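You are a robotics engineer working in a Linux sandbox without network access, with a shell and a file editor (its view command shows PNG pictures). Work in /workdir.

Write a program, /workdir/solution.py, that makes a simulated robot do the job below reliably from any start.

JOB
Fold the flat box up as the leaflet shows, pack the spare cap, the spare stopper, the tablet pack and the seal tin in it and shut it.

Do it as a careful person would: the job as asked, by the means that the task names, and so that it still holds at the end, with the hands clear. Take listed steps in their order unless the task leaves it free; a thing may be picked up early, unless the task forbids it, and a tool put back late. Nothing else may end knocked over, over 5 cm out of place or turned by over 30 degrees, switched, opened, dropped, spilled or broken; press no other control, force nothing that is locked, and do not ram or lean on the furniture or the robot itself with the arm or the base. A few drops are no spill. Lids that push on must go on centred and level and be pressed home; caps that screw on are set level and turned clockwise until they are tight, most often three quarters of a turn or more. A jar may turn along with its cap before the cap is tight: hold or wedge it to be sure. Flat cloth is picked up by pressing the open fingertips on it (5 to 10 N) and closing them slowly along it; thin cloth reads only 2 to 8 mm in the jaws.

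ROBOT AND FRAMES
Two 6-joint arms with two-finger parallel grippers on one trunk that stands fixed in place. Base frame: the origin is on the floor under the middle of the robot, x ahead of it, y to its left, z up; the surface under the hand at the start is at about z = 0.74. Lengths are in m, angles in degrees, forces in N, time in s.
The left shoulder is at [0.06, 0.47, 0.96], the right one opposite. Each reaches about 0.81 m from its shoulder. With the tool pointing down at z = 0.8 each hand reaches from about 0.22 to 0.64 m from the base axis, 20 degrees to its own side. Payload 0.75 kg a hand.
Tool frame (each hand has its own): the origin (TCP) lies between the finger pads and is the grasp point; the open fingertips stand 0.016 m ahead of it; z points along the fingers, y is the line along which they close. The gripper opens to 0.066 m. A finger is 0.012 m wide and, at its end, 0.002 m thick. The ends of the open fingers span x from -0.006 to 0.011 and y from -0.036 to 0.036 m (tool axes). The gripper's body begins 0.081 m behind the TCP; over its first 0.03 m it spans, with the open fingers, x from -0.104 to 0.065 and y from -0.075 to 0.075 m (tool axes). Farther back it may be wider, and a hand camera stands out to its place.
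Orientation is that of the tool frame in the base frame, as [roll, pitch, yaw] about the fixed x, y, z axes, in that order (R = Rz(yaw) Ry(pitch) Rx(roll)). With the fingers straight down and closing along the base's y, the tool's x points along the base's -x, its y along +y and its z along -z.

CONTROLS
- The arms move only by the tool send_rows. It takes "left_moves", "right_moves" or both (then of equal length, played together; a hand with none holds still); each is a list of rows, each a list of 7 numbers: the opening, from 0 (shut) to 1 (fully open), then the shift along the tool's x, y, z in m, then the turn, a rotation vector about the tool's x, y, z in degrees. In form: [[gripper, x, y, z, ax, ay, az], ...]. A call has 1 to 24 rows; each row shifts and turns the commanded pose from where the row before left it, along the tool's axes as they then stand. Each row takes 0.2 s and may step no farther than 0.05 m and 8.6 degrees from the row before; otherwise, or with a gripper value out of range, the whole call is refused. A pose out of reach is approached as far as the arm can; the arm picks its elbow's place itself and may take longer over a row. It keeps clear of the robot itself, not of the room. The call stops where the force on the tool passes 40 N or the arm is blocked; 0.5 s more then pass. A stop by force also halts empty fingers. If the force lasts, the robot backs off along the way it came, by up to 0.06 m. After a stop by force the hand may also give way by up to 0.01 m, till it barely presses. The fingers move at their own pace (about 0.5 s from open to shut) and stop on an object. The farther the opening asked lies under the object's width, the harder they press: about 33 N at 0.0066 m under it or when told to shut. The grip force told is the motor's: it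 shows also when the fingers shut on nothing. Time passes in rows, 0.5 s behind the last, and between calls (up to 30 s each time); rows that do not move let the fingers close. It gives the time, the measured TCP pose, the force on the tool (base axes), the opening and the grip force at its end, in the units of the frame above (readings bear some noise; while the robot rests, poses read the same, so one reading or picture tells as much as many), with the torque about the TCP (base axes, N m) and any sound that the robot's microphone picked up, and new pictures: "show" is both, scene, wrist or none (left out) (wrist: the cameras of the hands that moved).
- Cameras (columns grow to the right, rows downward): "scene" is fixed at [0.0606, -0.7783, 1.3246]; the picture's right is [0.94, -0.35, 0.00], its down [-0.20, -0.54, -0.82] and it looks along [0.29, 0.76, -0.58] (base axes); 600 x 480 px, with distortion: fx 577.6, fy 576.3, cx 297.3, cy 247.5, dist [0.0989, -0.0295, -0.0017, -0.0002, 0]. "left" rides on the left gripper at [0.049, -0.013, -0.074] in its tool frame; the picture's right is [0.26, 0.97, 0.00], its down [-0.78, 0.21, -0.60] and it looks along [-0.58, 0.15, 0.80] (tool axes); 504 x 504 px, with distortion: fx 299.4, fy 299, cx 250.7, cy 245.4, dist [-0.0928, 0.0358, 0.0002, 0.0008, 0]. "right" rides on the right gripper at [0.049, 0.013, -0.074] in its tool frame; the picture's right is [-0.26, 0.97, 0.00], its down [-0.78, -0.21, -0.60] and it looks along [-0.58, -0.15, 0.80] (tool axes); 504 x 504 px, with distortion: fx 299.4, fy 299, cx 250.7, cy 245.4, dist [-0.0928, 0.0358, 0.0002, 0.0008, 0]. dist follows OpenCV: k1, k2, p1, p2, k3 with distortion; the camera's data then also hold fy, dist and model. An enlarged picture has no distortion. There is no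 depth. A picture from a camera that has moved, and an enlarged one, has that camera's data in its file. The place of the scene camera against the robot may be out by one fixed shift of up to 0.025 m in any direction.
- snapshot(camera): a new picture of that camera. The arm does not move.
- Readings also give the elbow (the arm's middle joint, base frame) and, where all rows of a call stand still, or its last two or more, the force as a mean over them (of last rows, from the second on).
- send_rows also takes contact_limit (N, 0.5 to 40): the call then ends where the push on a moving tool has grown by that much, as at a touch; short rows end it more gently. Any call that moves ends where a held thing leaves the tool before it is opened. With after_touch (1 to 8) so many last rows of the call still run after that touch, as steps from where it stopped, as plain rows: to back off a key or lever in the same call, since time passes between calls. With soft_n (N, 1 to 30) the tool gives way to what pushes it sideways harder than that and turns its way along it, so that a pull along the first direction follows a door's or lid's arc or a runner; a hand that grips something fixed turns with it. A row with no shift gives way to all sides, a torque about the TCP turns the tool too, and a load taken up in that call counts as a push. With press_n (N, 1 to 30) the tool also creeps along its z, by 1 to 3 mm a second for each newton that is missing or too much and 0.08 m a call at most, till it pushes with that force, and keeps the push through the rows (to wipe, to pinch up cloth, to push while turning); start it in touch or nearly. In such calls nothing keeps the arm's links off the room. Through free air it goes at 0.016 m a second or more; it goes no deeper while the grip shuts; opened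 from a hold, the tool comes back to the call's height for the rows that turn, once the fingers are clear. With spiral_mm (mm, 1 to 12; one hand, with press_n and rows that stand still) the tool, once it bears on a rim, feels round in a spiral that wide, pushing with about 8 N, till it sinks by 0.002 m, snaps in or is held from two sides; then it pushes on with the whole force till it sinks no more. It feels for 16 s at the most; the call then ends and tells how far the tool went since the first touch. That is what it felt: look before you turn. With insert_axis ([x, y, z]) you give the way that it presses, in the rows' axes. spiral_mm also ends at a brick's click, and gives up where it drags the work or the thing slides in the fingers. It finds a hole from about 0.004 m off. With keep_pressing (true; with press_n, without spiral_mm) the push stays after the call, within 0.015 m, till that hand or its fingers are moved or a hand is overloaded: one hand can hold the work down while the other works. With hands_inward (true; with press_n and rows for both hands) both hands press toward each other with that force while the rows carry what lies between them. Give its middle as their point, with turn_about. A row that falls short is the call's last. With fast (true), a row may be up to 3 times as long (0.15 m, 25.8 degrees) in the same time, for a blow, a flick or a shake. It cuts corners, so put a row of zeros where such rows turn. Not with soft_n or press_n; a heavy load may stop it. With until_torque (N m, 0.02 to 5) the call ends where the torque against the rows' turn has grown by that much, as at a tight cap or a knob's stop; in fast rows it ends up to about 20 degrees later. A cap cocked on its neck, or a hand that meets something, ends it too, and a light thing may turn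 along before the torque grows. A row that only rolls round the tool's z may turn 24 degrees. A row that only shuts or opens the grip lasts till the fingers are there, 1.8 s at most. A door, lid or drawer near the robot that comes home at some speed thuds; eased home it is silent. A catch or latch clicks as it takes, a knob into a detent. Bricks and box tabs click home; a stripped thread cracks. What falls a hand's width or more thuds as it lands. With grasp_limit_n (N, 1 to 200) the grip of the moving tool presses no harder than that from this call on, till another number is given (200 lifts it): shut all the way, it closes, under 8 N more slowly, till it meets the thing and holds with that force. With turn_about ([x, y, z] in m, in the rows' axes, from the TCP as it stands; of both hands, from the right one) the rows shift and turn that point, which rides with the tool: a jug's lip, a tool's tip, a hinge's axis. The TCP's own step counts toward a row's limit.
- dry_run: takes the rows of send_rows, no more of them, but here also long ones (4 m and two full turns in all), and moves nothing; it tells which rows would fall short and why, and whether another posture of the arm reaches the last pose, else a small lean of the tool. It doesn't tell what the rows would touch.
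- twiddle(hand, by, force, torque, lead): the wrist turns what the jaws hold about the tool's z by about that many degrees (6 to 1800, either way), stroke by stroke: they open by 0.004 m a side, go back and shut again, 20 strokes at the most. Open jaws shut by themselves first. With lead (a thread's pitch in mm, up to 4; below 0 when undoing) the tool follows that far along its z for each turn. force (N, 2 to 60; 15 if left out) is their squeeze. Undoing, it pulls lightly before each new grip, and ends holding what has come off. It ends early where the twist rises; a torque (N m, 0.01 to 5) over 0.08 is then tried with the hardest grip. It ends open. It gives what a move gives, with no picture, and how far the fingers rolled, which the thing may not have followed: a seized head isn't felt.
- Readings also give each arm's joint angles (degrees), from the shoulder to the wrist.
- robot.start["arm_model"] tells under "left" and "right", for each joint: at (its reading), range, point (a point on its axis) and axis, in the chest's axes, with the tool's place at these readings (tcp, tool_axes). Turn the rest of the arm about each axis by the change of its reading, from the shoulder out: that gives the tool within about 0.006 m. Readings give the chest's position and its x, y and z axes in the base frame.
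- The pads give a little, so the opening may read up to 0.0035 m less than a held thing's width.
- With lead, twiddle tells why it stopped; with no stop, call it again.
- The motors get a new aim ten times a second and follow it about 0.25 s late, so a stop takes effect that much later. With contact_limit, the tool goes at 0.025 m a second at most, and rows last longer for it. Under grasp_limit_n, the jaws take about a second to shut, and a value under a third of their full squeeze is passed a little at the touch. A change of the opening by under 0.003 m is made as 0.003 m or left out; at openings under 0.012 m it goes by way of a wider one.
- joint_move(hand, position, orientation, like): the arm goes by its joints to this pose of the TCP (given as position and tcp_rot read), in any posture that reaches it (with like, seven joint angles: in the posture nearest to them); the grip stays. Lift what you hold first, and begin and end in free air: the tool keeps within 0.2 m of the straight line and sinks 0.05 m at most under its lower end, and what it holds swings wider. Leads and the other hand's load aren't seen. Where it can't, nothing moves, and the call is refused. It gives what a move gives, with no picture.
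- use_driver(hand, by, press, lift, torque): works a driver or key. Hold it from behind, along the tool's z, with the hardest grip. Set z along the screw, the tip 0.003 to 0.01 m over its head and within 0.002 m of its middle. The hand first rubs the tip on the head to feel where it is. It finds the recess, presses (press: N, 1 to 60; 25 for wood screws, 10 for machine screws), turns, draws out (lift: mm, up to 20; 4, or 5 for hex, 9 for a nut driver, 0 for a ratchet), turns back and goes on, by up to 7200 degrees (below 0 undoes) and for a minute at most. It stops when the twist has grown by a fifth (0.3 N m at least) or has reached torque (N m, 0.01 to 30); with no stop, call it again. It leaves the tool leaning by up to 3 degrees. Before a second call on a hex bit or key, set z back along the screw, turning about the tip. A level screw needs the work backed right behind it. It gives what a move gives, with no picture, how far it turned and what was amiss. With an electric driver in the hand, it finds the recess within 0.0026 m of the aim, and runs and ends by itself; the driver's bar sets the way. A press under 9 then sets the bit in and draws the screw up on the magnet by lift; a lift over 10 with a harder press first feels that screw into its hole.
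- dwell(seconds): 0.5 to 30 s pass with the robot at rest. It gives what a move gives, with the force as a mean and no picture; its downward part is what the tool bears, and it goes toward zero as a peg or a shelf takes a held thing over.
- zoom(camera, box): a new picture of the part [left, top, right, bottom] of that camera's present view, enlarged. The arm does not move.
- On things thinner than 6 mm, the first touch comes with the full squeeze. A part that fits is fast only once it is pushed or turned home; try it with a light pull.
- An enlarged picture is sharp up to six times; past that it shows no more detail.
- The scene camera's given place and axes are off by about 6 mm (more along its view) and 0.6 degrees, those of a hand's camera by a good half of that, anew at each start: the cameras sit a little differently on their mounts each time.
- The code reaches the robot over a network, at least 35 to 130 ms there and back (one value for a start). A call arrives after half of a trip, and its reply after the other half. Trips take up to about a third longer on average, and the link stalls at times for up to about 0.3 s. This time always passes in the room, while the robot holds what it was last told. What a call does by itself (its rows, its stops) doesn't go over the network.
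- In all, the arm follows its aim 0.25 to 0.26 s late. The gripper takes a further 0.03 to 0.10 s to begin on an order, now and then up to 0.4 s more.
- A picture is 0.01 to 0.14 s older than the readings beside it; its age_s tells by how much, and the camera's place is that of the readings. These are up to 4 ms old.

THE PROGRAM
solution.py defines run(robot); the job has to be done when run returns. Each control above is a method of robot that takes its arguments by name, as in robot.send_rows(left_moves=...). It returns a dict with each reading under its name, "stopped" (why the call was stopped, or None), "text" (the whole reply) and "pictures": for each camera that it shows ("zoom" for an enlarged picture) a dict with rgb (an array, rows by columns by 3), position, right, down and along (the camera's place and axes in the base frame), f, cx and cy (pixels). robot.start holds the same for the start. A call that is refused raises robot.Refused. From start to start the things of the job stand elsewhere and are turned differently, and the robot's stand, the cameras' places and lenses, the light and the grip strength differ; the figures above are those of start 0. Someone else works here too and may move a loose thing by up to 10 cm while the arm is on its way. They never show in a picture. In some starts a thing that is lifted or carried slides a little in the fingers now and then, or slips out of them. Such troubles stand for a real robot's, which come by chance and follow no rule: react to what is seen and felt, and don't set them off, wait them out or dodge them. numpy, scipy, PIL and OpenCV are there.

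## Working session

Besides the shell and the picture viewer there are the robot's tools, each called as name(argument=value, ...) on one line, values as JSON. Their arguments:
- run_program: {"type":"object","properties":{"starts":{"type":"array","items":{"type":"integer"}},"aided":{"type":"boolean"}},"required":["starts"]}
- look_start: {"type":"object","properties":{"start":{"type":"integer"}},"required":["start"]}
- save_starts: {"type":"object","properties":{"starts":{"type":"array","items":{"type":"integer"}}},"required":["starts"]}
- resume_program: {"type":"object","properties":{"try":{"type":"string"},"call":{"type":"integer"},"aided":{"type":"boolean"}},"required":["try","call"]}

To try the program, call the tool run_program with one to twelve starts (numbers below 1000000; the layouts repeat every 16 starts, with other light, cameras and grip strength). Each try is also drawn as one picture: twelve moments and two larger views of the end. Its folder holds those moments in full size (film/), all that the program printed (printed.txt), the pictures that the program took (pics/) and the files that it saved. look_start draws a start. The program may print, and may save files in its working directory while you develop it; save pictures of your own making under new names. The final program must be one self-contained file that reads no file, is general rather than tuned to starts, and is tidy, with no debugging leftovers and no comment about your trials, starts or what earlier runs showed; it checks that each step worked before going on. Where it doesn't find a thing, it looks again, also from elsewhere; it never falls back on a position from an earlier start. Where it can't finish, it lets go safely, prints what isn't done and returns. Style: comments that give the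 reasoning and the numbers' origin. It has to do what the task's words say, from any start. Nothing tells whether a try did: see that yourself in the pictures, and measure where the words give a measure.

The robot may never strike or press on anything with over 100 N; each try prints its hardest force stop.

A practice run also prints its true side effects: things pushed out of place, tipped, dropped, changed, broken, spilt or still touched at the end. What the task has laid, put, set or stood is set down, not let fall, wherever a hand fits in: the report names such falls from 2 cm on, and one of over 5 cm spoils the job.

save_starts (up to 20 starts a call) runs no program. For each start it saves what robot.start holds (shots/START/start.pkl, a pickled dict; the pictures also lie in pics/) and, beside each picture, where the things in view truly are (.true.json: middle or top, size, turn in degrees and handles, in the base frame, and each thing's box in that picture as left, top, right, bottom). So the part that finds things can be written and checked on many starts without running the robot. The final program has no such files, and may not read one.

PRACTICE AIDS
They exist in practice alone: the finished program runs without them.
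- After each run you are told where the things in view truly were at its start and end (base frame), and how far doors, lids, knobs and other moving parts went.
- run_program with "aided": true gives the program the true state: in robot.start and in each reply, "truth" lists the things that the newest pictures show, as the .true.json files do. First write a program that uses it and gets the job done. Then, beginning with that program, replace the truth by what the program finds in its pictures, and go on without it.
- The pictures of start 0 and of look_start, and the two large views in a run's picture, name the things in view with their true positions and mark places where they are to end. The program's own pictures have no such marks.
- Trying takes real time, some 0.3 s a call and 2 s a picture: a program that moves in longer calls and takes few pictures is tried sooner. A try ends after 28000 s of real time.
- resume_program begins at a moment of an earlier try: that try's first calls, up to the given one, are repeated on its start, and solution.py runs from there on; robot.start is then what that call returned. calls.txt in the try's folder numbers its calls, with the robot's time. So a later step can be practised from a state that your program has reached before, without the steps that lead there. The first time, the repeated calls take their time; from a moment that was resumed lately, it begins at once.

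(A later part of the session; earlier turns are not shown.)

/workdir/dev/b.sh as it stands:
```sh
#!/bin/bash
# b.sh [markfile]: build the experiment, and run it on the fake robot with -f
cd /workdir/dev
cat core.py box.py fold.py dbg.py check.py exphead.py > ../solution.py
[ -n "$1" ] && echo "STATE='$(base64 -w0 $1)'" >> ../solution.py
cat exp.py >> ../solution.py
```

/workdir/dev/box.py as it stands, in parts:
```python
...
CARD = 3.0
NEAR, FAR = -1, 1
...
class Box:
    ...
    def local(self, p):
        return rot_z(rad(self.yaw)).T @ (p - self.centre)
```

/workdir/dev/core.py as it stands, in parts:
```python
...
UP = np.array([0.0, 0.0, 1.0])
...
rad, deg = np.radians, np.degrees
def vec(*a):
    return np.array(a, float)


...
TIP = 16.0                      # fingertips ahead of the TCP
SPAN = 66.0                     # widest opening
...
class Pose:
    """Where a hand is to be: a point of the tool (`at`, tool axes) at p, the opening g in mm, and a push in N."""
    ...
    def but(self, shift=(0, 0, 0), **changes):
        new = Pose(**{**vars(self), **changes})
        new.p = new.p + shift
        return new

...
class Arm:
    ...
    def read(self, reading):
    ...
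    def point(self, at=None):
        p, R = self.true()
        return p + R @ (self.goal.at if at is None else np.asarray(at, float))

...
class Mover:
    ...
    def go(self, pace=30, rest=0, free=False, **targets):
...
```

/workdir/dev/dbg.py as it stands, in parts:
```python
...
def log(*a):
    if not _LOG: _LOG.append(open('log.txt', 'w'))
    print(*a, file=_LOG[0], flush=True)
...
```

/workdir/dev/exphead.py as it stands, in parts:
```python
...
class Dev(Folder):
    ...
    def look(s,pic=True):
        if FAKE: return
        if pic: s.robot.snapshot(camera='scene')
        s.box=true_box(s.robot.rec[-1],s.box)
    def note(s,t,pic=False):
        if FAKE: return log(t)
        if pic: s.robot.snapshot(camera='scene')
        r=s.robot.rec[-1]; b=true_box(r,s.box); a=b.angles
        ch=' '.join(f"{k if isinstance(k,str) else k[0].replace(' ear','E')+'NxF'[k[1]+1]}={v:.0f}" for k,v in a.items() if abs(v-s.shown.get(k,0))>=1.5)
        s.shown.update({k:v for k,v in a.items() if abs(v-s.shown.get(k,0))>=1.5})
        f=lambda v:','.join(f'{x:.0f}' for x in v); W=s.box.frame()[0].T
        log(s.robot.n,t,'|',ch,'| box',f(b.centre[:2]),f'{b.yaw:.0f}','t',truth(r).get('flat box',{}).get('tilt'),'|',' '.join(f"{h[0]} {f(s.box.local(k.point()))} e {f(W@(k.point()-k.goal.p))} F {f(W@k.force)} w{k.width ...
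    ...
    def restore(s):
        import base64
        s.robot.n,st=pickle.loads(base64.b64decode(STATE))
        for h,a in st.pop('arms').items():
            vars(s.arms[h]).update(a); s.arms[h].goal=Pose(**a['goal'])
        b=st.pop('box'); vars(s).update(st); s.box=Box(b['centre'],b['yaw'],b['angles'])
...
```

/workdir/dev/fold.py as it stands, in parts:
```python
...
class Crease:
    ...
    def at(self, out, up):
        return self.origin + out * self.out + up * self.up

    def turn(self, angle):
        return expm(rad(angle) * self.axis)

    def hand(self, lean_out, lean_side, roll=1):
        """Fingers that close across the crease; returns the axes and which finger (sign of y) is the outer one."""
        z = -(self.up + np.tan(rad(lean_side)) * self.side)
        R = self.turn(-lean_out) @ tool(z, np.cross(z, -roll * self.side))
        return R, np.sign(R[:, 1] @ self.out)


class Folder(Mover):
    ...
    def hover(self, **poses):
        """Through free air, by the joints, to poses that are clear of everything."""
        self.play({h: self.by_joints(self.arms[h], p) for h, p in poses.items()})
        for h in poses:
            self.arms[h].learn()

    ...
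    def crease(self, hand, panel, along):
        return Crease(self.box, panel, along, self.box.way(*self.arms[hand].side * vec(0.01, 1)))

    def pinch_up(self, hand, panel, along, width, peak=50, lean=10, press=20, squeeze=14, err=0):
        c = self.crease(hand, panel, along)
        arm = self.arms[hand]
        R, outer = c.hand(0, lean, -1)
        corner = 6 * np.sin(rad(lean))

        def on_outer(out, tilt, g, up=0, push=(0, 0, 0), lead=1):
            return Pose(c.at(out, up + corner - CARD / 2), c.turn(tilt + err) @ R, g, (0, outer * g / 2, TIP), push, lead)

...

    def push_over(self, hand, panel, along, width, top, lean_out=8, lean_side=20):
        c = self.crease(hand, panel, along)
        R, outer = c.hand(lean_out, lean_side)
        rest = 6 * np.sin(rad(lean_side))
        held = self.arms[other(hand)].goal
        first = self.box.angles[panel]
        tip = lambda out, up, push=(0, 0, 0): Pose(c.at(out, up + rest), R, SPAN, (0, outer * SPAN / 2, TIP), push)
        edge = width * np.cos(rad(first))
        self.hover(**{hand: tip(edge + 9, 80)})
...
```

```bash
cd /workdir/dev
python - <<'E'
s=open('fold.py').read()
i=s.index('    def pinch_up('); j=s.index('    def push_over(')
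s=s[:i]+'''    def pinch_up(self, hand, panel, along, width, peak=50, lean=3, press=22, squeeze=14, err=0, split=False):
        c = self.crease(hand, panel, along)
        arm = self.arms[hand]
        R, outer = c.hand(0, lean, -1)
        inside = 61 - width
        foot = c.at(-inside, 6 * np.sin(rad(lean)) + CARD / 2)

        def pose(tilt, g=SPAN, share=0.0, up=0.0, force=press, gap=SPAN):
            turned = c.turn(tilt + err) @ R
            return Pose(foot + up * UP + turned[:, 1] * outer * gap * share, turned, g, (0, outer * gap * (share - 0.5), TIP), -force * UP, force == 0)

        def heights():
            return np.array([arm.point((0, s * outer * arm.width / 2, TIP))[2] for s in (-1, 1)])

        def show(t):
            tips = [arm.point((0, s * outer * arm.width / 2, TIP)) for s in (-1, 1)]
            self.note((t, [self.box.local(t).round(1).tolist() for t in tips], self.reading[hand + "_finger_force"]))

        self.hover(**{hand: pose(2, up=80, force=0)})
        self.go(**{hand: pose(2, up=12, force=0)}, pace=20, free=True)
        self.go(**{hand: [pose(2, force=0), pose(2)]}, pace=5)
        floor = heights()
        show("inner")
        self.go(**{hand: pose(-7, share=1, up=4.5)}, pace=3)
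        floor[1] = heights()[1]
        show("outer")
        tilt = deg((floor[1] - floor[0]) / SPAN) - err
        for _ in range(4):
            self.go(**{hand: pose(tilt, share=0.2)}, pace=2)
            off = heights() - floor
            show(("level", round(tilt, 1), off.round(2).tolist()))
            if off[0] < 0.2 and off[1] < 0.6:
                break
            tilt -= deg((off[1] - off[0] - 0.2) / SPAN)
        self.go(**{hand: pose(tilt, 54, 0.2, gap=61)}, pace=50, grasp_limit_n=squeeze)
        show("squeezed")
        gap = arm.width
        foot = foot + c.out * ((arm.point((0, -outer * gap / 2, TIP)) - foot) @ c.out)
        inside = gap - width

        def bent(a, g):
            reach = vec(inside + width * np.cos(rad(a)), width * np.sin(rad(a)))
            return pose(tilt + deg(np.arctan2(reach[1], reach[0])), g, gap=np.hypot(*reach))

        stroke = [bent(a, gap - 8 - a / 4) for a in np.linspace(0, peak, 7)[1:]]
        for part in ([stroke[:1], stroke[1:2], stroke[2:4], stroke[4:]] if split else [stroke]):
            self.go(**{hand: part}, pace=50)
            show("stroke")
        self.go(**{hand: bent(peak - 10, SPAN).but(push=-10 * UP)}, pace=50)
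        self.note("open")
        self.go(**{hand: [bent(30, SPAN).but(push=(0, 0, 0), lead=1, shift=5 * UP + 5 * c.out), bent(10, SPAN).but(push=(0, 0, 0), lead=1, shift=70 * UP + 5 * c.out)]}, pace=15)

'''+s[j:]
open('fold.py','w').write(s)
E
cat > exp.py <<'E'
def main(robot):
    m=Dev(robot); m.restore()
    m.look(); m.note('start')
    m.pinch_up('right',('wing',NEAR),-198,34.3,split=True); m.look(False); m.note('pinched')
    m.pinch_up('right','flap',0,34.1); m.look(False); m.note('pinched')
E
./b.sh ../runs/031_start4/mark_latched.pkl
cat > l.sh <<'E'
#!/bin/bash
# l.sh [l|r]: last logs, optionally only one hand
d=$(ls -d /workdir/runs/* | tail -1); p=${d%_start*}
for r in ${p}_*; do echo "== $r"; case "$1" in r) sed 's/| l [-0-9][^r]*r /| r /' $r/log.txt;; l) sed 's/ r [-0-9,]* e .*$//' $r/log.txt;; *) cat $r/log.txt;; esac | sed 's/np.float64//g'; done
E
```

```text
(no output)
```

resume_program(try="runs/031_start4", call=152, aided=true)

```text
start 4: the program ran to its end; ended at 386 s after 22 calls; force stops 0; side effects: none; picture: runs/035_start4/film.png
truly, at the start (base frame, m): flat box middle [0.441, 0.005, 0.741], turned -173.0 degrees; spare cap middle [0.39, 0.353, 0.752], turned 129.0 degrees; flat box inside top [0.442, 0.003, 0.743], turned -173.0 degrees; spare stopper middle [0.501, 0.221, 0.753], turned 144.0 degrees; tablet pack middle [0.339, -0.312, 0.75], turned -94.0 degrees; seal tin middle [0.435, -0.375, 0.749], turned -31.0 degrees; flat box wall top middle [0.426, 0.125, 0.741], turned to -0.0 degrees (shut 90.0, open 0.0); flat box inner wall middle [0.423, 0.149, 0.741], turned to 0.0 degrees (shut 90.0, open 0.0); flat box front wall middle [0.429, 0.1, 0.741], turned to -0.0 degrees (shut 90.0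, open 0.0); flat box right front ear middle [0.317, 0.088, 0.741], turned to -0.0 degrees (shut 90.0, open 0.0); flat box right back ear middle [0.341, -0.103, 0.741], turned to 0.0 degrees (shut 90.0, open 0.0); flat box left front ear middle [0.541, 0.116, 0.741], turned to -0.0 degrees (shut 90.0, open 0.0); flat box right side middle [0.329, -0.009, 0.741], turned to 0.0 degrees (shut 90.0, open 0.0); flat box right lid wing middle [0.363, -0.195, 0.741], turned to 0.0 degrees (shut 90.0, open 0.0); flat box back wall middle [0.453, -0.09, 0.741], turned to -0.0 degrees (shut 90.0, open 0.0); flat box left side middle [0.554, 0.019, 0.741], turned to 0.0 degrees (shut 90.0, open 0.0)
truly, at the end (base frame, m): flat box middle [0.409, 0.041, 0.742], turned -174.0 degrees; spare cap middle [0.39, 0.353, 0.752], turned 129.0 degrees; flat box inside top [0.409, 0.04, 0.743], turned -174.0 degrees; spare stopper middle [0.481, 0.42, 0.753], turned 143.0 degrees; seal tin middle [0.435, -0.375, 0.749], turned -31.0 degrees; flat box lid flap middle [0.436, -0.23, 0.742], turned to 0.5 degrees (shut 90.0, open 0.0); flat box lid middle [0.428, -0.144, 0.741], turned to 0.0 degrees (shut 90.0, open 0.0); flat box right lid wing middle [0.325, -0.157, 0.742], turned to 0.2 degrees (shut 90.0, open 0.0); flat box left lid wing middle [0.531, -0.136, 0.742], turned to 0.1 degrees (shut 90.0, open 0.0); flat box back wall middle [0.419, -0.054, 0.742], turned to -0.0 degrees (shut 90.0, open 0.0); flat box right back ear middle [0.349, -0.037, 0.763], turned to 87.3 degrees (shut 90.0, open 0.0); flat box wall top middle [0.402, 0.112, 0.785], turned to 83.3 degrees (shut 90.0, open 0.0); flat box front wall middle [0.401, 0.115, 0.763], turned to 89.3 degrees (shut 90.0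, open 0.0); flat box inner wall middle [0.402, 0.108, 0.764], turned to 95.7 degrees (shut 90.0, open 0.0); flat box right side middle [0.317, 0.032, 0.763], turned to 88.9 degrees (shut 90.0, open 0.0); flat box left side middle [0.5, 0.051, 0.763], turned to 88.9 degrees (shut 90.0, open 0.0)
truly, parts that move: flat box wall top turns from 90 (shut) to 0 (open) degrees: -0 at the start, -0 to 83.3 on the way, 83.3 at the end; flat box inner wall turns from 90 (shut) to 0 (open) degrees: 0 at the start, 0 to 95.7 on the way, 95.7 at the end; flat box front wall turns from 90 (shut) to 0 (open) degrees: -0 at the start, -0 to 89.3 on the way, 89.3 at the end; flat box right front ear turns from 90 (shut) to 0 (open) degrees: -0 at the start, -0 to -0 on the way, -0 at the end; flat box right back ear turns from 90 (shut) to 0 (open) degrees: 0 at the start, 0 to 87.3 on the way, 87.3 at the end; flat box left front ear turns from 90 (shut) to 0 (open) degrees: -0 at the start, -0 to -0 on the way, -0 at the end; flat box right side turns from 90 (shut) to 0 (open) degrees: 0 at the start, 0 to 88.9 on the way, 88.9 at the end; flat box right lid wing turns from 90 (shut) to 0 (open) degrees: 0 at the start, 0 to 8 on the way, 0.2 at the end
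```

```bash
cd /workdir/dev; ./l.sh r
```

```text
== /workdir/runs/035_start4
153 start | frontEF=84 | box 405,41 6 t 0 | r -106,-328,151 e 5,3,1 F 7,4,-2 w66
156 ('inner', [[-61.2, -198.2, 2.7], [-127.1, -198.2, 5.2]], 0.2) |  | box 405,41 6 t 0 | r -61,-198,3 e -1,-0,-1 F 1,0,19 w66
157 ('outer', [[-61.0, -198.5, 7.5], [-126.4, -198.3, 0.3]], 0.0) |  | box 405,41 6 t 0 | r -127,-198,0 e -1,-0,0 F 1,3,24 w66
158 (('level', (-2.1), [-0.13, 0.11]), [[-61.4, -199.2, 2.5], [-127.3, -198.8, 0.4]], 0.7) |  | box 405,41 6 t 0 | r -75,-199,2 e -1,-1,-1 F -3,-3,21 w66
159 ('squeezed', [[-62.9, -199.6, 2.5], [-120.5, -199.8, 0.6]], 10.7) |  | box 404,41 6 t 0 | r -73,-200,2 e -1,-2,-1 F -3,-2,19 w58
160 ('stroke', [[-62.6, -199.2, 2.5], [-120.1, -199.5, 5.1]], 13.0) | wingN=8 | box 404,41 6 t 0 | r -63,-199,3 e 0,-1,-1 F -1,-2,17 w58
161 ('stroke', [[-66.2, -200.0, 2.7], [-112.3, -200.3, 8.8]], 1.7) | wingN=0 | box 402,40 6 t 0 | r -61,-200,2 e 2,-2,-1 F 1,-1,15 w46
162 ('stroke', [[-67.3, -200.4, 3.1], [-108.3, -200.5, 16.0]], 0.1) |  | box 401,39 6 t 0 | r -61,-200,1 e 1,-2,-2 F -1,-2,18 w43
163 ('stroke', [[-68.0, -200.3, 3.5], [-101.6, -200.4, 20.7]], 0.0) |  | box 401,39 6 t 0 | r -61,-200,0 e 1,-2,-3 F -4,-3,17 w38
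164 open |  | box 407,43 6 t 0 | r -65,-197,5 e -2,1,2 F 1,1,15 w64
165 pinched |  | box 407,43 6 t 0 | r -69,-199,73 e 1,0,0 F 7,6,-3 w66
168 ('inner', [[-0.6, -228.3, 2.3], [-0.8, -294.3, 4.5]], 0.2) |  | box 407,43 6 t 0 | r -1,-228,2 e -1,-0,-1 F -3,-1,17 w66
169 ('outer', [[-0.6, -228.9, 7.2], [-0.6, -294.2, -0.6]], 0.0) |  | box 407,43 6 t 0 | r -1,-294,-1 e -1,-1,-0 F 3,1,24 w66
170 (('level', (-2.5), [0.08, 0.1]), [[-2.5, -228.8, 2.4], [-1.0, -294.0, -0.5]], 0.1) |  | box 407,43 6 t 0 | r -2,-242,2 e -2,-0,-1 F -2,-0,17 w65
171 ('squeezed', [[-2.5, -231.6, 2.1], [-1.7, -291.3, -0.2]], 13.2) |  | box 407,40 6 t 0 | r -2,-243,2 e -2,-3,-1 F -5,-4,19 w60
172 ('stroke', [[-3.4, -234.5, 3.2], [-3.6, -270.2, 19.7]], 0.1) |  | box 407,37 6 t 0 | r -3,-228,0 e -3,4,-3 F -3,-2,16 w39
173 open |  | box 409,41 6 t 0 | r -0,-234,4 e -0,-3,1 F 3,2,12 w64
174 pinched |  | box 409,41 6 t 0 | r -2,-233,74 e -1,1,1 F 10,5,-3 w66
```

```bash
cd /workdir/dev; python - <<'E'
s=open('fold.py').read()
s=s.replace('''        stroke = [bent(a, gap - 8 - a / 4) for a in np.linspace(0, peak, 7)[1:]]
        for part in ([stroke[:1], stroke[1:2], stroke[2:4], stroke[4:]] if split else [stroke]):
            self.go(**{hand: part}, pace=50)
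            show("stroke")
''','''        for a in split or [peak]:
            self.go(**{hand: bent(a, arm.width - 7)}, pace=50)
            show(("stroke", a))
            if self.reading[hand + "_finger_force"] < 5:
                break
''')
s=s.replace("self.go(**{hand: pose(tilt, 54, 0.2, gap=61)}, pace=50, grasp_limit_n=squeeze)","self.go(**{hand: pose(tilt, 53, 0.1, gap=61)}, pace=50, grasp_limit_n=squeeze)")
open('fold.py','w').write(s)
s=open('exphead.py').read()
s=s.replace("ch=' '.join(f\"{k if isinstance(k,str) else k[0].replace(' ear','E')+'NxF'[k[1]+1]}={v:.0f}\" for k,v in a.items() if abs(v-s.shown.get(k,0))>=1.5)","ch=' '.join(f\"{k if isinstance(k,str) else k[0].replace(' ear','E')+'NxF'[k[1]+1]}={v:.{int(v<40)}f}\" for k,v in a.items() if abs(v-s.shown.get(k,0))>=1.5)")
open('exphead.py','w').write(s)
E
cat > exp.py <<'E'
def main(robot):
    m=Dev(robot); m.restore()
    m.look(); m.note('start')
    m.pinch_up('right',('wing',NEAR),-198,34.3,press=29,squeeze=22,lean=0,split=[8,12,16,20,24,28,32,36]); m.look(False); m.note('pinched')
    m.pinch_up('right','flap',0,34.1,press=29,squeeze=26,lean=0,split=[10,18,26,34]); m.look(False); m.note('pinched')
E
./b.sh ../runs/031_start4/mark_latched.pkl
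```

```text
(no output)
```

resume_program(try="runs/031_start4", call=152, aided=true)

```text
start 4: the program ran to its end; ended at 390 s after 23 calls; force stops 0; side effects: none; picture: runs/036_start4/film.png
truly, at the start (base frame, m): flat box middle [0.441, 0.005, 0.741], turned -173.0 degrees; spare cap middle [0.39, 0.353, 0.752], turned 129.0 degrees; flat box inside top [0.442, 0.003, 0.743], turned -173.0 degrees; spare stopper middle [0.501, 0.221, 0.753], turned 144.0 degrees; tablet pack middle [0.339, -0.312, 0.75], turned -94.0 degrees; seal tin middle [0.435, -0.375, 0.749], turned -31.0 degrees; flat box wall top middle [0.426, 0.125, 0.741], turned to -0.0 degrees (shut 90.0, open 0.0); flat box inner wall middle [0.423, 0.149, 0.741], turned to 0.0 degrees (shut 90.0, open 0.0); flat box front wall middle [0.429, 0.1, 0.741], turned to -0.0 degrees (shut 90.0, open 0.0); flat box right front ear middle [0.317, 0.088, 0.741], turned to -0.0 degrees (shut 90.0, open 0.0); flat box right back ear middle [0.341, -0.103, 0.741], turned to 0.0 degrees (shut 90.0, open 0.0); flat box left front ear middle [0.541, 0.116, 0.741], turned to -0.0 degrees (shut 90.0, open 0.0); flat box right side middle [0.329, -0.009, 0.741], turned to 0.0 degrees (shut 90.0, open 0.0); flat box right lid wing middle [0.363, -0.195, 0.741], turned to 0.0 degrees (shut 90.0, open 0.0); flat box back wall middle [0.453, -0.09, 0.741], turned to -0.0 degrees (shut 90.0, open 0.0); flat box left side middle [0.554, 0.019, 0.741], turned to 0.0 degrees (shut 90.0, open 0.0)
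truly, at the end (base frame, m): flat box middle [0.415, 0.054, 0.742], turned -174.0 degrees; spare cap middle [0.39, 0.353, 0.752], turned 129.0 degrees; flat box inside top [0.416, 0.052, 0.743], turned -174.0 degrees; spare stopper middle [0.481, 0.42, 0.753], turned 143.0 degrees; seal tin middle [0.435, -0.375, 0.749], turned -31.0 degrees; flat box lid flap middle [0.444, -0.217, 0.743], turned to 4.9 degrees (shut 90.0, open 0.0); flat box lid middle [0.435, -0.132, 0.741], turned to 0.0 degrees (shut 90.0, open 0.0); flat box right lid wing middle [0.333, -0.145, 0.742], turned to 0.2 degrees (shut 90.0, open 0.0); flat box left lid wing middle [0.538, -0.123, 0.742], turned to 0.1 degrees (shut 90.0, open 0.0); flat box back wall middle [0.426, -0.042, 0.742], turned to -0.0 degrees (shut 90.0, open 0.0); flat box right back ear middle [0.356, -0.025, 0.763], turned to 87.2 degrees (shut 90.0, open 0.0); flat box left back ear middle [0.491, -0.013, 0.763], turned to 82.0 degrees (shut 90.0, open 0.0); flat box wall top middle [0.408, 0.124, 0.785], turned to 83.3 degrees (shut 90.0, open 0.0); flat box front wall middle [0.407, 0.127, 0.763], turned to 89.3 degrees (shut 90.0, open 0.0); flat box inner wall middle [0.408, 0.12, 0.764], turned to 95.7 degrees (shut 90.0, open 0.0); flat box right side middle [0.324, 0.044, 0.763], turned to 88.9 degrees (shut 90.0, open 0.0)
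truly, parts that move: flat box wall top turns from 90 (shut) to 0 (open) degrees: -0 at the start, -0 to 83.3 on the way, 83.3 at the end; flat box inner wall turns from 90 (shut) to 0 (open) degrees: 0 at the start, 0 to 95.7 on the way, 95.7 at the end; flat box front wall turns from 90 (shut) to 0 (open) degrees: -0 at the start, -0 to 89.3 on the way, 89.3 at the end; flat box right front ear turns from 90 (shut) to 0 (open) degrees: -0 at the start, -0 to -0 on the way, -0 at the end; flat box right back ear turns from 90 (shut) to 0 (open) degrees: 0 at the start, 0 to 87.3 on the way, 87.2 at the end; flat box left front ear turns from 90 (shut) to 0 (open) degrees: -0 at the start, -0 to -0 on the way, -0 at the end; flat box right side turns from 90 (shut) to 0 (open) degrees: 0 at the start, 0 to 88.9 on the way, 88.9 at the end; flat box right lid wing turns from 90 (shut) to 0 (open) degrees: 0 at the start, 0 to 11.8 on the way, 0.2 at the end
```

```bash
cd /workdir/dev; ./l.sh r
```

```text
== /workdir/runs/036_start4
153 start | frontEF=84 | box 405,41 6 t 0 | r -106,-328,151 e 5,3,1 F 7,4,-2 w66
156 ('inner', [[-62.1, -198.9, 2.3], [-127.9, -199.0, 5.2]], 0.0) |  | box 406,42 6 t 0 | r -62,-199,2 e -2,-1,-1 F 0,-1,28 w66
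157 ('outer', [[-61.3, -199.2, 7.1], [-126.9, -199.0, -0.1]], 0.5) |  | box 406,42 6 t 0 | r -127,-199,-0 e -1,-1,0 F -1,1,35 w66
158 (('level', (-2.1), [-0.12, 0.2]), [[-62.2, -199.4, 2.1], [-128.2, -199.1, 0.1]], 0.6) |  | box 406,42 6 t 0 | r -75,-199,2 e -2,-1,-1 F -4,-3,26 w66
159 ('squeezed', [[-64.3, -199.9, 2.1], [-120.4, -199.9, 0.5]], 9.4) |  | box 404,41 6 t 0 | r -68,-200,2 e -2,-2,-1 F -5,-4,25 w56
160 (('stroke', 8), [[-67.9, -199.8, 2.1], [-119.8, -199.8, 5.1]], 8.0) | wingN=8.4 | box 404,41 6 t 0 | r -66,-200,2 e -2,-2,-1 F -5,-4,26 w52
161 (('stroke', 12), [[-68.1, -199.7, 2.2], [-119.3, -199.7, 7.2]], 16.8) | wingN=11.8 | box 404,41 6 t 0 | r -66,-200,2 e -2,-2,-1 F -4,-3,26 w52
162 (('stroke', 16), [[-72.5, -199.6, 2.3], [-116.2, -199.8, 8.4]], 0.1) | wingN=0.1 | box 404,41 6 t 0 | r -67,-200,1 e -3,-2,-2 F -5,-5,25 w44
163 open |  | box 412,46 6 t 0 | r -69,-195,5 e -5,3,2 F -11,-7,13 w64
164 pinched |  | box 413,46 6 t 0 | r -78,-202,73 e 0,1,-0 F 8,7,-3 w66
167 ('inner', [[-0.5, -228.7, 1.9], [-0.7, -294.4, 4.4]], 0.2) |  | box 413,46 6 t 0 | r -1,-229,2 e -1,-1,-1 F -1,-0,23 w66
168 ('outer', [[-0.3, -229.0, 6.7], [-0.5, -294.1, -0.9]], 0.0) |  | box 413,46 6 t 0 | r -1,-294,-1 e -1,-1,-0 F 4,1,30 w66
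169 (('level', (-2.4), [-0.16, 0.0]), [[-1.9, -229.0, 1.7], [-0.9, -294.7, -0.9]], 0.2) |  | box 413,46 6 t 0 | r -2,-242,1 e -2,-1,-1 F -5,-3,28 w66
170 ('squeezed', [[-2.2, -230.6, 1.8], [-1.6, -289.8, -0.4]], 17.0) |  | box 413,45 6 t 0 | r -2,-236,2 e -2,-2,-1 F -5,-2,27 w59
171 (('stroke', 10), [[-2.2, -234.8, 1.7], [-1.9, -289.2, 5.1]], 6.6) | flap=10.1 | box 413,45 6 t 0 | r -2,-233,2 e -2,-2,-1 F -4,-3,25 w54
172 (('stroke', 18), [[-2.1, -234.9, 2.1], [-1.8, -288.1, 9.8]], 16.9) | flap=17.3 | box 413,45 6 t 0 | r -2,-232,2 e -2,-2,-1 F -6,-5,26 w54
173 (('stroke', 26), [[-2.4, -238.3, 2.2], [-2.4, -283.2, 12.2]], 0.1) | flap=4.9 | box 413,47 6 t 0 | r -2,-233,1 e -2,-2,-2 F -7,-5,26 w46
174 open |  | box 415,51 6 t 0 | r 0,-238,4 e 0,-8,1 F -9,-10,11 w65
175 pinched |  | box 415,54 6 t 0 | r -1,-242,73 e 1,2,-0 F 9,6,-4 w66
```

```bash
cd /workdir/dev; python - <<'E'
s=open('fold.py').read()
s=s.replace("self.go(**{hand: bent(a, arm.width - 7)}, pace=50)","self.go(**{hand: bent(a, 45)}, pace=50)")
s=s.replace("self.go(**{hand: pose(tilt, 53, 0.1, gap=61)}, pace=50, grasp_limit_n=squeeze)","self.go(**{hand: pose(tilt, 54, 0.1, gap=61)}, pace=50, grasp_limit_n=squeeze)")
s=s.replace('''        self.go(**{hand: bent(peak - 10, SPAN).but(push=-10 * UP)}, pace=50)
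        self.note("open")
        self.go(**{hand: [bent(30, SPAN).but(push=(0, 0, 0), lead=1, shift=5 * UP + 5 * c.out), bent(10, SPAN).but(push=(0, 0, 0), lead=1, shift=70 * UP + 5 * c.out)]}, pace=15)
''','''        self.go(**{hand: bent(a, SPAN)}, pace=50)
        self.note("open")
        self.go(**{hand: [bent(a, SPAN).but(push=(0, 0, 0), lead=1, shift=5 * UP), bent(10, SPAN).but(push=(0, 0, 0), lead=1, shift=70 * UP + 5 * c.out)]}, pace=15)
''')
open('fold.py','w').write(s)
E
cat > exp.py <<'E'
def main(robot):
    m=Dev(robot); m.restore()
    m.look(); m.note('start')
    m.pinch_up('right',('wing',NEAR),-198,34.3,press=29,squeeze=15,lean=0,split=[4,8,10,12,14,16,18,20,22,24,26,28,30,33,36,40]); m.look(False); m.note('pinched')
    m.pinch_up('right','flap',0,34.1,press=29,squeeze=18,lean=0,split=[4,8,12,15,18,21,24,27,30,33,36,40]); m.look(False); m.note('pinched')
E
./b.sh ../runs/031_start4/mark_latched.pkl
```

```text
(no output)
```

resume_program(try="runs/031_start4", call=152, aided=true)

```text
start 4: the program ran to its end; ended at 370 s after 14 calls; force stops 1, the hardest at 47 N; side effects: none; picture: runs/037_start4/film.png
truly, at the start (base frame, m): flat box middle [0.441, 0.005, 0.741], turned -173.0 degrees; spare cap middle [0.39, 0.353, 0.752], turned 129.0 degrees; flat box inside top [0.442, 0.003, 0.743], turned -173.0 degrees; spare stopper middle [0.501, 0.221, 0.753], turned 144.0 degrees; tablet pack middle [0.339, -0.312, 0.75], turned -94.0 degrees; seal tin middle [0.435, -0.375, 0.749], turned -31.0 degrees; flat box wall top middle [0.426, 0.125, 0.741], turned to -0.0 degrees (shut 90.0, open 0.0); flat box inner wall middle [0.423, 0.149, 0.741], turned to 0.0 degrees (shut 90.0, open 0.0); flat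 box front wall middle [0.429, 0.1, 0.741], turned to -0.0 degrees (shut 90.0, open 0.0); flat box right front ear middle [0.317, 0.088, 0.741], turned to -0.0 degrees (shut 90.0, open 0.0); flat box right back ear middle [0.341, -0.103, 0.741], turned to 0.0 degrees (shut 90.0, open 0.0); flat box left front ear middle [0.541, 0.116, 0.741], turned to -0.0 degrees (shut 90.0, open 0.0); flat box right side middle [0.329, -0.009, 0.741], turned to 0.0 degrees (shut 90.0, open 0.0); flat box right lid wing middle [0.363, -0.195, 0.741], turned to 0.0 degrees (shut 90.0, open 0.0); flat box back wall middle [0.453, -0.09, 0.741], turned to -0.0 degrees (shut 90.0, open 0.0); flat box left side middle [0.554, 0.019, 0.741], turned to 0.0 degrees (shut 90.0, open 0.0)
truly, at the end (base frame, m): flat box middle [0.403, 0.04, 0.742], turned -174.0 degrees; spare cap middle [0.39, 0.353, 0.752], turned 129.0 degrees; flat box inside top [0.403, 0.039, 0.743], turned -174.0 degrees; spare stopper middle [0.481, 0.42, 0.753], turned 143.0 degrees; seal tin middle [0.435, -0.375, 0.749], turned -31.0 degrees; flat box right lid wing middle [0.318, -0.158, 0.742], turned to 0.2 degrees (shut 90.0, open 0.0); flat box lid middle [0.421, -0.145, 0.741], turned to 0.0 degrees (shut 90.0, open 0.0); flat box lid flap middle [0.429, -0.231, 0.742], turned to 0.1 degrees (shut 90.0, open 0.0); flat box right back ear middle [0.343, -0.038, 0.763], turned to 87.3 degrees (shut 90.0, open 0.0); flat box back wall middle [0.412, -0.055, 0.742], turned to -0.0 degrees (shut 90.0, open 0.0); flat box left lid wing middle [0.524, -0.138, 0.742], turned to 0.1 degrees (shut 90.0, open 0.0); flat box right side middle [0.311, 0.031, 0.763], turned to 88.9 degrees (shut 90.0, open 0.0); flat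 box left back ear middle [0.477, -0.027, 0.763], turned to 82.1 degrees (shut 90.0, open 0.0); flat box wall top middle [0.396, 0.111, 0.785], turned to 83.3 degrees (shut 90.0, open 0.0); flat box right front ear middle [0.332, 0.105, 0.764], turned to 89.5 degrees (shut 90.0, open 0.0); flat box front wall middle [0.396, 0.114, 0.763], turned to 89.3 degrees (shut 90.0, open 0.0)
truly, parts that move: flat box wall top turns from 90 (shut) to 0 (open) degrees: -0 at the start, -0 to 83.3 on the way, 83.3 at the end; flat box inner wall turns from 90 (shut) to 0 (open) degrees: 0 at the start, 0 to 95.7 on the way, 95.7 at the end; flat box front wall turns from 90 (shut) to 0 (open) degrees: -0 at the start, -0 to 89.3 on the way, 89.3 at the end; flat box right front ear turns from 90 (shut) to 0 (open) degrees: -0 at the start, -0 to 89.5 on the way, 89.5 at the end; flat box right back ear turns from 90 (shut) to 0 (open) degrees: 0 at the start, 0 to 87.3 on the way, 87.3 at the end; flat box left front ear turns from 90 (shut) to 0 (open) degrees: -0 at the start, -0 to -0 on the way, -0 at the end; flat box right side turns from 90 (shut) to 0 (open) degrees: 0 at the start, 0 to 88.9 on the way, 88.9 at the end; flat box right lid wing turns from 90 (shut) to 0 (open) degrees: 0 at the start, 0 to 12.6 on the way, 0.2 at the end
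```

```bash
cd /workdir/dev; ./l.sh r
```

```text
== /workdir/runs/037_start4
153 start | frontEF=84 | box 405,41 6 t 0 | r -106,-328,151 e 5,3,1 F 7,4,-2 w66
156 ('inner', [[-61.0, -198.2, 2.2], [-127.0, -198.3, 4.8]], 0.1) |  | box 405,41 6 t 0 | r -61,-198,2 e -1,-0,-1 F 1,-0,26 w66
157 ('outer', [[-60.9, -198.5, 7.6], [-126.3, -198.5, -0.1]], 0.0) |  | box 405,41 6 t 0 | r -126,-199,-0 e -1,-1,0 F 1,3,32 w66
158 (('level', (-2.0), [-0.07, 0.0]), [[-61.5, -198.8, 2.2], [-127.2, -198.6, -0.1]], 1.5) |  | box 405,41 6 t 0 | r -75,-199,2 e -1,-1,-1 F -4,-3,26 w66
159 ('squeezed', [[-62.6, -199.2, 2.1], [-120.2, -199.5, 0.1]], 10.6) |  | box 404,41 6 t 0 | r -67,-199,2 e -1,-1,-1 F -3,-3,23 w58
160 (('stroke', 4), [[-62.5, -199.0, 2.1], [-120.0, -199.3, 2.3]], 13.8) | wingN=3.9 | box 404,41 6 t 0 | r -62,-199,2 e 0,-1,-1 F -1,-2,22 w58
161 (('stroke', 8), [[-62.6, -198.9, 2.1], [-119.8, -199.2, 4.7]], 13.0) | wingN=7.7 | box 404,41 6 t 0 | r -62,-199,2 e 0,-1,-1 F -1,-1,23 w57
162 (('stroke', 10), [[-62.6, -198.9, 2.1], [-119.8, -199.2, 5.8]], 13.6) | wingN=9.6 | box 404,41 6 t 0 | r -62,-199,2 e 0,-1,-1 F -2,-3,23 w57
163 (('stroke', 12), [[-62.7, -198.8, 2.3], [-119.5, -199.1, 7.0]], 13.9) | wingN=11.4 | box 404,41 6 t 0 | r -63,-199,2 e 0,-1,-1 F -3,-3,23 w57
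164 (('stroke', 14), [[-62.7, -198.8, 2.3], [-119.2, -199.1, 8.1]], 13.3) |  | box 404,41 6 t 0 | r -62,-199,2 e 0,-1,-1 F -3,-3,24 w57
165 (('stroke', 16), [[-67.4, -199.9, 2.4], [-113.9, -200.0, 8.6]], 0.1) | wingN=0.2 | box 401,39 6 t 0 | r -62,-200,2 e 0,-2,-1 F 3,-0,18 w47
   STOP 166 stopped in row 1 (right hand): the force on the tool passed its limit at 47 N (the readings are from after the
```

```bash
cd /workdir/dev
python - <<'E'
s=open('fold.py').read()
i=s.index('        def bent(a, g):'); j=s.index('    def push_over(')
s=s[:i]+'''        def bent(a, under, force=press, inward=0):
            reach = vec(inside + width * np.cos(rad(a)), width * np.sin(rad(a)))
            apart = np.hypot(*reach)
            p = pose(tilt + deg(np.arctan2(reach[1], reach[0])), min(apart - under, SPAN), gap=apart)
            return p.but(push=-force * UP - inward * c.out)

        self.go(**{hand: [bent(3, 9, inward=shove / 2), bent(7, 9, inward=shove)]}, pace=50)
        show("begun")
        for a in split:
            self.go(**{hand: bent(a, 10, inward=shove)}, pace=50, grasp_limit_n=hard)
            show(("stroke", a))
            if self.reading[hand + "_finger_force"] < 5:
                break
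        self.go(**{hand: [bent(a, 0, 15), bent(a - 8, -6, 8)]}, pace=50)
        self.note("open")
        rest = bent(a - 8, -8, 0).but(lead=1)
        self.go(**{hand: [rest.but(shift=4 * UP), rest.but(shift=70 * UP + 5 * c.out)]}, pace=15)

'''+s[j:]
s=s.replace("press=22, squeeze=14, err=0, split=False","press=27, squeeze=14, err=0, split=False, shove=7, hard=21")
open('fold.py','w').write(s)
E
cat > exp.py <<'E'
def main(robot):
    m=Dev(robot); m.restore()
    m.look(); m.note('start')
    m.pinch_up('right',('wing',NEAR),-198,34.3,lean=0,split=[11,14,17,20,23,26,29,32,36,40,45]); m.look(False); m.note('pinched')
    m.pinch_up('right','flap',0,34.1,lean=0,split=[12,16,20,24,28,32,36,40,45]); m.look(False); m.note('pinched')
E
./b.sh ../runs/031_start4/mark_latched.pkl
```

```text
(no output)
```

resume_program(try="runs/031_start4", call=152, aided=true)

```text
start 4: the program ran to its end; ended at 400 s after 36 calls; force stops 0; side effects: none; picture: runs/038_start4/film.png
truly, at the start (base frame, m): flat box middle [0.441, 0.005, 0.741], turned -173.0 degrees; spare cap middle [0.39, 0.353, 0.752], turned 129.0 degrees; flat box inside top [0.442, 0.003, 0.743], turned -173.0 degrees; spare stopper middle [0.501, 0.221, 0.753], turned 144.0 degrees; tablet pack middle [0.339, -0.312, 0.75], turned -94.0 degrees; seal tin middle [0.435, -0.375, 0.749], turned -31.0 degrees; flat box wall top middle [0.426, 0.125, 0.741], turned to -0.0 degrees (shut 90.0, open 0.0); flat box inner wall middle [0.423, 0.149, 0.741], turned to 0.0 degrees (shut 90.0, open 0.0); flat box front wall middle [0.429, 0.1, 0.741], turned to -0.0 degrees (shut 90.0, open 0.0); flat box right front ear middle [0.317, 0.088, 0.741], turned to -0.0 degrees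 (shut 90.0, open 0.0); flat box right back ear middle [0.341, -0.103, 0.741], turned to 0.0 degrees (shut 90.0, open 0.0); flat box left front ear middle [0.541, 0.116, 0.741], turned to -0.0 degrees (shut 90.0, open 0.0); flat box right side middle [0.329, -0.009, 0.741], turned to 0.0 degrees (shut 90.0, open 0.0); flat box right lid wing middle [0.363, -0.195, 0.741], turned to 0.0 degrees (shut 90.0, open 0.0); flat box back wall middle [0.453, -0.09, 0.741], turned to -0.0 degrees (shut 90.0, open 0.0); flat box left side middle [0.554, 0.019, 0.741], turned to 0.0 degrees (shut 90.0, open 0.0)
truly, at the end (base frame, m): flat box middle [0.411, 0.048, 0.742], turned -173.0 degrees; spare cap middle [0.39, 0.353, 0.752], turned 129.0 degrees; flat box inside top [0.411, 0.047, 0.743], turned -173.0 degrees; spare stopper middle [0.481, 0.42, 0.753], turned 143.0 degrees; seal tin middle [0.435, -0.375, 0.749], turned -31.0 degrees; flat box lid flap middle [0.443, -0.222, 0.745], turned to 11.8 degrees (shut 90.0, open 0.0); flat box lid middle [0.433, -0.137, 0.741], turned to 0.0 degrees (shut 90.0, open 0.0); flat box right lid wing middle [0.331, -0.152, 0.745], turned to 11.4 degrees (shut 90.0, open 0.0); flat box left lid wing middle [0.536, -0.127, 0.742], turned to 0.1 degrees (shut 90.0, open 0.0); flat box back wall middle [0.422, -0.047, 0.742], turned to -0.0 degrees (shut 90.0, open 0.0); flat box right back ear middle [0.352, -0.031, 0.763], turned to 87.3 degrees (shut 90.0, open 0.0); flat box wall top middle [0.402, 0.119, 0.785], turned to 83.3 degrees (shut 90.0, open 0.0); flat box front wall middle [0.402, 0.122, 0.763], turned to 89.3 degrees (shut 90.0, open 0.0); flat box inner wall middle [0.403, 0.115, 0.764], turned to 95.7 degrees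 (shut 90.0, open 0.0); flat box right side middle [0.32, 0.037, 0.763], turned to 88.9 degrees (shut 90.0, open 0.0); flat box left side middle [0.502, 0.059, 0.763], turned to 88.9 degrees (shut 90.0, open 0.0)
truly, parts that move: flat box wall top turns from 90 (shut) to 0 (open) degrees: -0 at the start, -0 to 83.3 on the way, 83.3 at the end; flat box inner wall turns from 90 (shut) to 0 (open) degrees: 0 at the start, 0 to 95.7 on the way, 95.7 at the end; flat box front wall turns from 90 (shut) to 0 (open) degrees: -0 at the start, -0 to 89.3 on the way, 89.3 at the end; flat box right front ear turns from 90 (shut) to 0 (open) degrees: -0 at the start, -0 to -0 on the way, -0 at the end; flat box right back ear turns from 90 (shut) to 0 (open) degrees: 0 at the start, 0 to 87.3 on the way, 87.3 at the end; flat box left front ear turns from 90 (shut) to 0 (open) degrees: -0 at the start, -0 to -0 on the way, -0 at the end; flat box right side turns from 90 (shut) to 0 (open) degrees: 0 at the start, 0 to 88.9 on the way, 88.9 at the end; flat box right lid wing turns from 90 (shut) to 0 (open) degrees: 0 at the start, 0 to 30.9 on the way, 11.4 at the end
```

```bash
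cd /workdir/dev; ./l.sh r
```

```text
== /workdir/runs/038_start4
153 start | frontEF=84 | box 405,41 6 t 0 | r -106,-328,151 e 5,3,1 F 7,4,-2 w66
156 ('inner', [[-61.1, -198.2, 2.3], [-127.1, -198.3, 4.7]], 0.4) |  | box 405,41 6 t 0 | r -61,-198,2 e -1,-0,-1 F 2,1,24 w66
157 ('outer', [[-60.8, -198.4, 7.6], [-126.3, -198.5, -0.1]], 0.0) |  | box 405,41 6 t 0 | r -126,-199,-0 e -1,-1,0 F 0,3,30 w66
158 (('level', (-2.1), [-0.09, -0.04]), [[-61.6, -199.0, 2.2], [-126.5, -198.6, -0.2]], 0.1) |  | box 405,41 6 t 0 | r -74,-199,2 e -1,-1,-1 F -2,-1,23 w65
159 ('squeezed', [[-63.6, -199.5, 2.0], [-121.1, -199.7, 0.3]], 10.7) |  | box 404,41 6 t 0 | r -68,-200,2 e -2,-2,-1 F -4,-3,23 w58
160 ('begun', [[-63.5, -199.0, 2.3], [-120.8, -199.2, 4.1]], 13.3) | wingN=6.7 | box 404,41 6 t 0 | r -63,-199,2 e 0,-1,-1 F -11,-4,23 w57
161 (('stroke', 11), [[-63.6, -199.1, 2.2], [-120.3, -199.3, 6.4]], 21.6) | wingN=10.7 | box 404,41 6 t 0 | r -63,-199,2 e 0,-1,-1 F -11,-3,23 w57
162 (('stroke', 14), [[-63.6, -199.0, 2.3], [-120.1, -199.3, 8.1]], 20.8) | wingN=13.5 | box 404,41 6 t 0 | r -63,-199,2 e 0,-1,-1 F -12,-6,25 w57
163 (('stroke', 17), [[-63.5, -199.1, 2.4], [-119.6, -199.3, 9.8]], 20.4) | wingN=16.2 | box 404,41 6 t 0 | r -63,-199,2 e 0,-1,-1 F -14,-6,27 w57
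164 (('stroke', 20), [[-63.5, -199.0, 2.4], [-119.1, -199.3, 11.5]], 20.3) | wingN=19.0 | box 404,41 6 t 0 | r -63,-199,2 e 0,-1,-1 F -13,-5,25 w56
165 (('stroke', 23), [[-63.4, -199.1, 2.5], [-118.2, -199.3, 13.3]], 18.6) | wingN=22.1 | box 404,41 6 t 0 | r -63,-199,2 e 0,-1,-1 F -15,-6,26 w56
166 (('stroke', 26), [[-63.4, -199.0, 2.4], [-117.8, -199.2, 14.5]], 18.4) | wingN=24.6 | box 404,41 6 t 0 | r -63,-199,2 e 0,-1,-1 F -15,-5,24 w56
167 (('stroke', 29), [[-63.5, -199.0, 2.6], [-116.8, -199.3, 16.7]], 16.1) | wingN=28.3 | box 404,41 6 t 0 | r -63,-199,3 e 0,-1,-0 F -16,-7,28 w55
168 (('stroke', 32), [[-63.5, -199.0, 2.8], [-116.0, -199.3, 18.1]], 15.5) | wingN=30.9 | box 404,41 6 t 0 | r -63,-199,3 e 0,-1,-0 F -15,-7,27 w55
169 (('stroke', 36), [[-65.1, -199.2, 2.9], [-105.5, -199.2, 16.5]], 0.1) | wingN=11.4 | box 406,42 7 t 0 | r -59,-199,1 e 4,-1,-2 F -5,1,21 w43
170 open |  | box 410,43 7 t 0 | r -64,-197,3 e -0,1,0 F 3,2,10 w60
171 pinched |  | box 410,44 7 t 0 | r -77,-199,73 e 1,0,-0 F -1,-0,-7 w64
174 ('inner', [[-0.5, -230.5, 1.9], [-0.6, -293.9, 4.2]], 0.0) |  | box 410,44 7 t 0 | r -1,-229,2 e -1,-1,-1 F 2,0,24 w64
175 ('outer', [[-0.6, -230.5, 6.4], [-0.8, -296.1, -1.1]], 0.2) |  | box 410,44 7 t 0 | r -1,-296,-1 e -1,-3,-1 F 3,0,31 w66
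176 (('level', (-2.6), [-0.11, 0.12]), [[-1.4, -230.3, 1.8], [-0.6, -295.7, -1.0]], 0.0) |  | box 410,44 7 t 0 | r -1,-243,1 e -1,-2,-1 F -3,-1,23 w66
177 ('squeezed', [[-1.7, -232.2, 1.8], [-1.3, -290.9, -0.9]], 12.2) |  | box 410,42 7 t 0 | r -2,-237,2 e -2,-3,-1 F -4,-3,26 w59
178 ('begun', [[-1.4, -232.3, 1.7], [-1.0, -290.5, 2.7]], 13.4) | flap=6.4 | box 410,42 7 t 0 | r -1,-232,2 e -1,0,-1 F -4,-10,23 w58
179 (('stroke', 12), [[-1.6, -232.2, 1.8], [-1.2, -290.1, 5.6]], 21.6) | flap=11.2 | box 410,42 7 t 0 | r -2,-232,2 e -2,0,-1 F -7,-10,24 w58
180 (('stroke', 16), [[-1.7, -232.5, 1.8], [-1.3, -289.7, 7.9]], 20.6) | flap=15.0 | box 410,42 7 t 0 | r -2,-232,2 e -2,0,-1 F -7,-11,24 w58
181 (('stroke', 20), [[-1.6, -232.5, 1.9], [-1.2, -289.2, 10.2]], 20.4) | flap=19.0 | box 410,42 7 t 0 | r -2,-232,2 e -2,0,-1 F -7,-12,25 w57
182 (('stroke', 24), [[-1.4, -232.2, 2.1], [-1.0, -288.1, 12.5]], 19.0) | flap=22.8 | box 410,42 7 t 0 | r -1,-232,2 e -1,0,-1 F -8,-12,26 w57
183 (('stroke', 28), [[-1.4, -232.4, 2.0], [-1.0, -287.3, 14.6]], 17.2) | flap=26.7 | box 410,42 7 t 0 | r -1,-232,2 e -1,0,-1 F -9,-14,27 w56
184 (('stroke', 32), [[-1.4, -232.3, 2.1], [-1.0, -286.2, 16.6]], 15.7) | flap=30.3 | box 410,42 7 t 0 | r -1,-232,2 e -1,0,-1 F -9,-13,27 w56
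185 (('stroke', 36), [[-1.3, -235.3, 2.4], [-1.2, -282.8, 17.5]], 12.3) |  | box 410,45 7 t 0 | r -1,-232,2 e -1,-0,-1 F -3,-10,25 w50
186 (('stroke', 40), [[-1.2, -235.5, 2.2], [-1.2, -275.6, 16.3]], 0.0) | flap=11.8 | box 410,45 7 t 0 | r -1,-229,0 e -1,3,-3 F -6,-11,24 w43
187 open |  | box 411,48 7 t 0 | r 1,-234,3 e 1,-2,-0 F 3,2,11 w61
188 pinched |  | box 411,48 7 t 0 | r -2,-240,72 e -1,1,-1 F -0,-0,-5 w64
```

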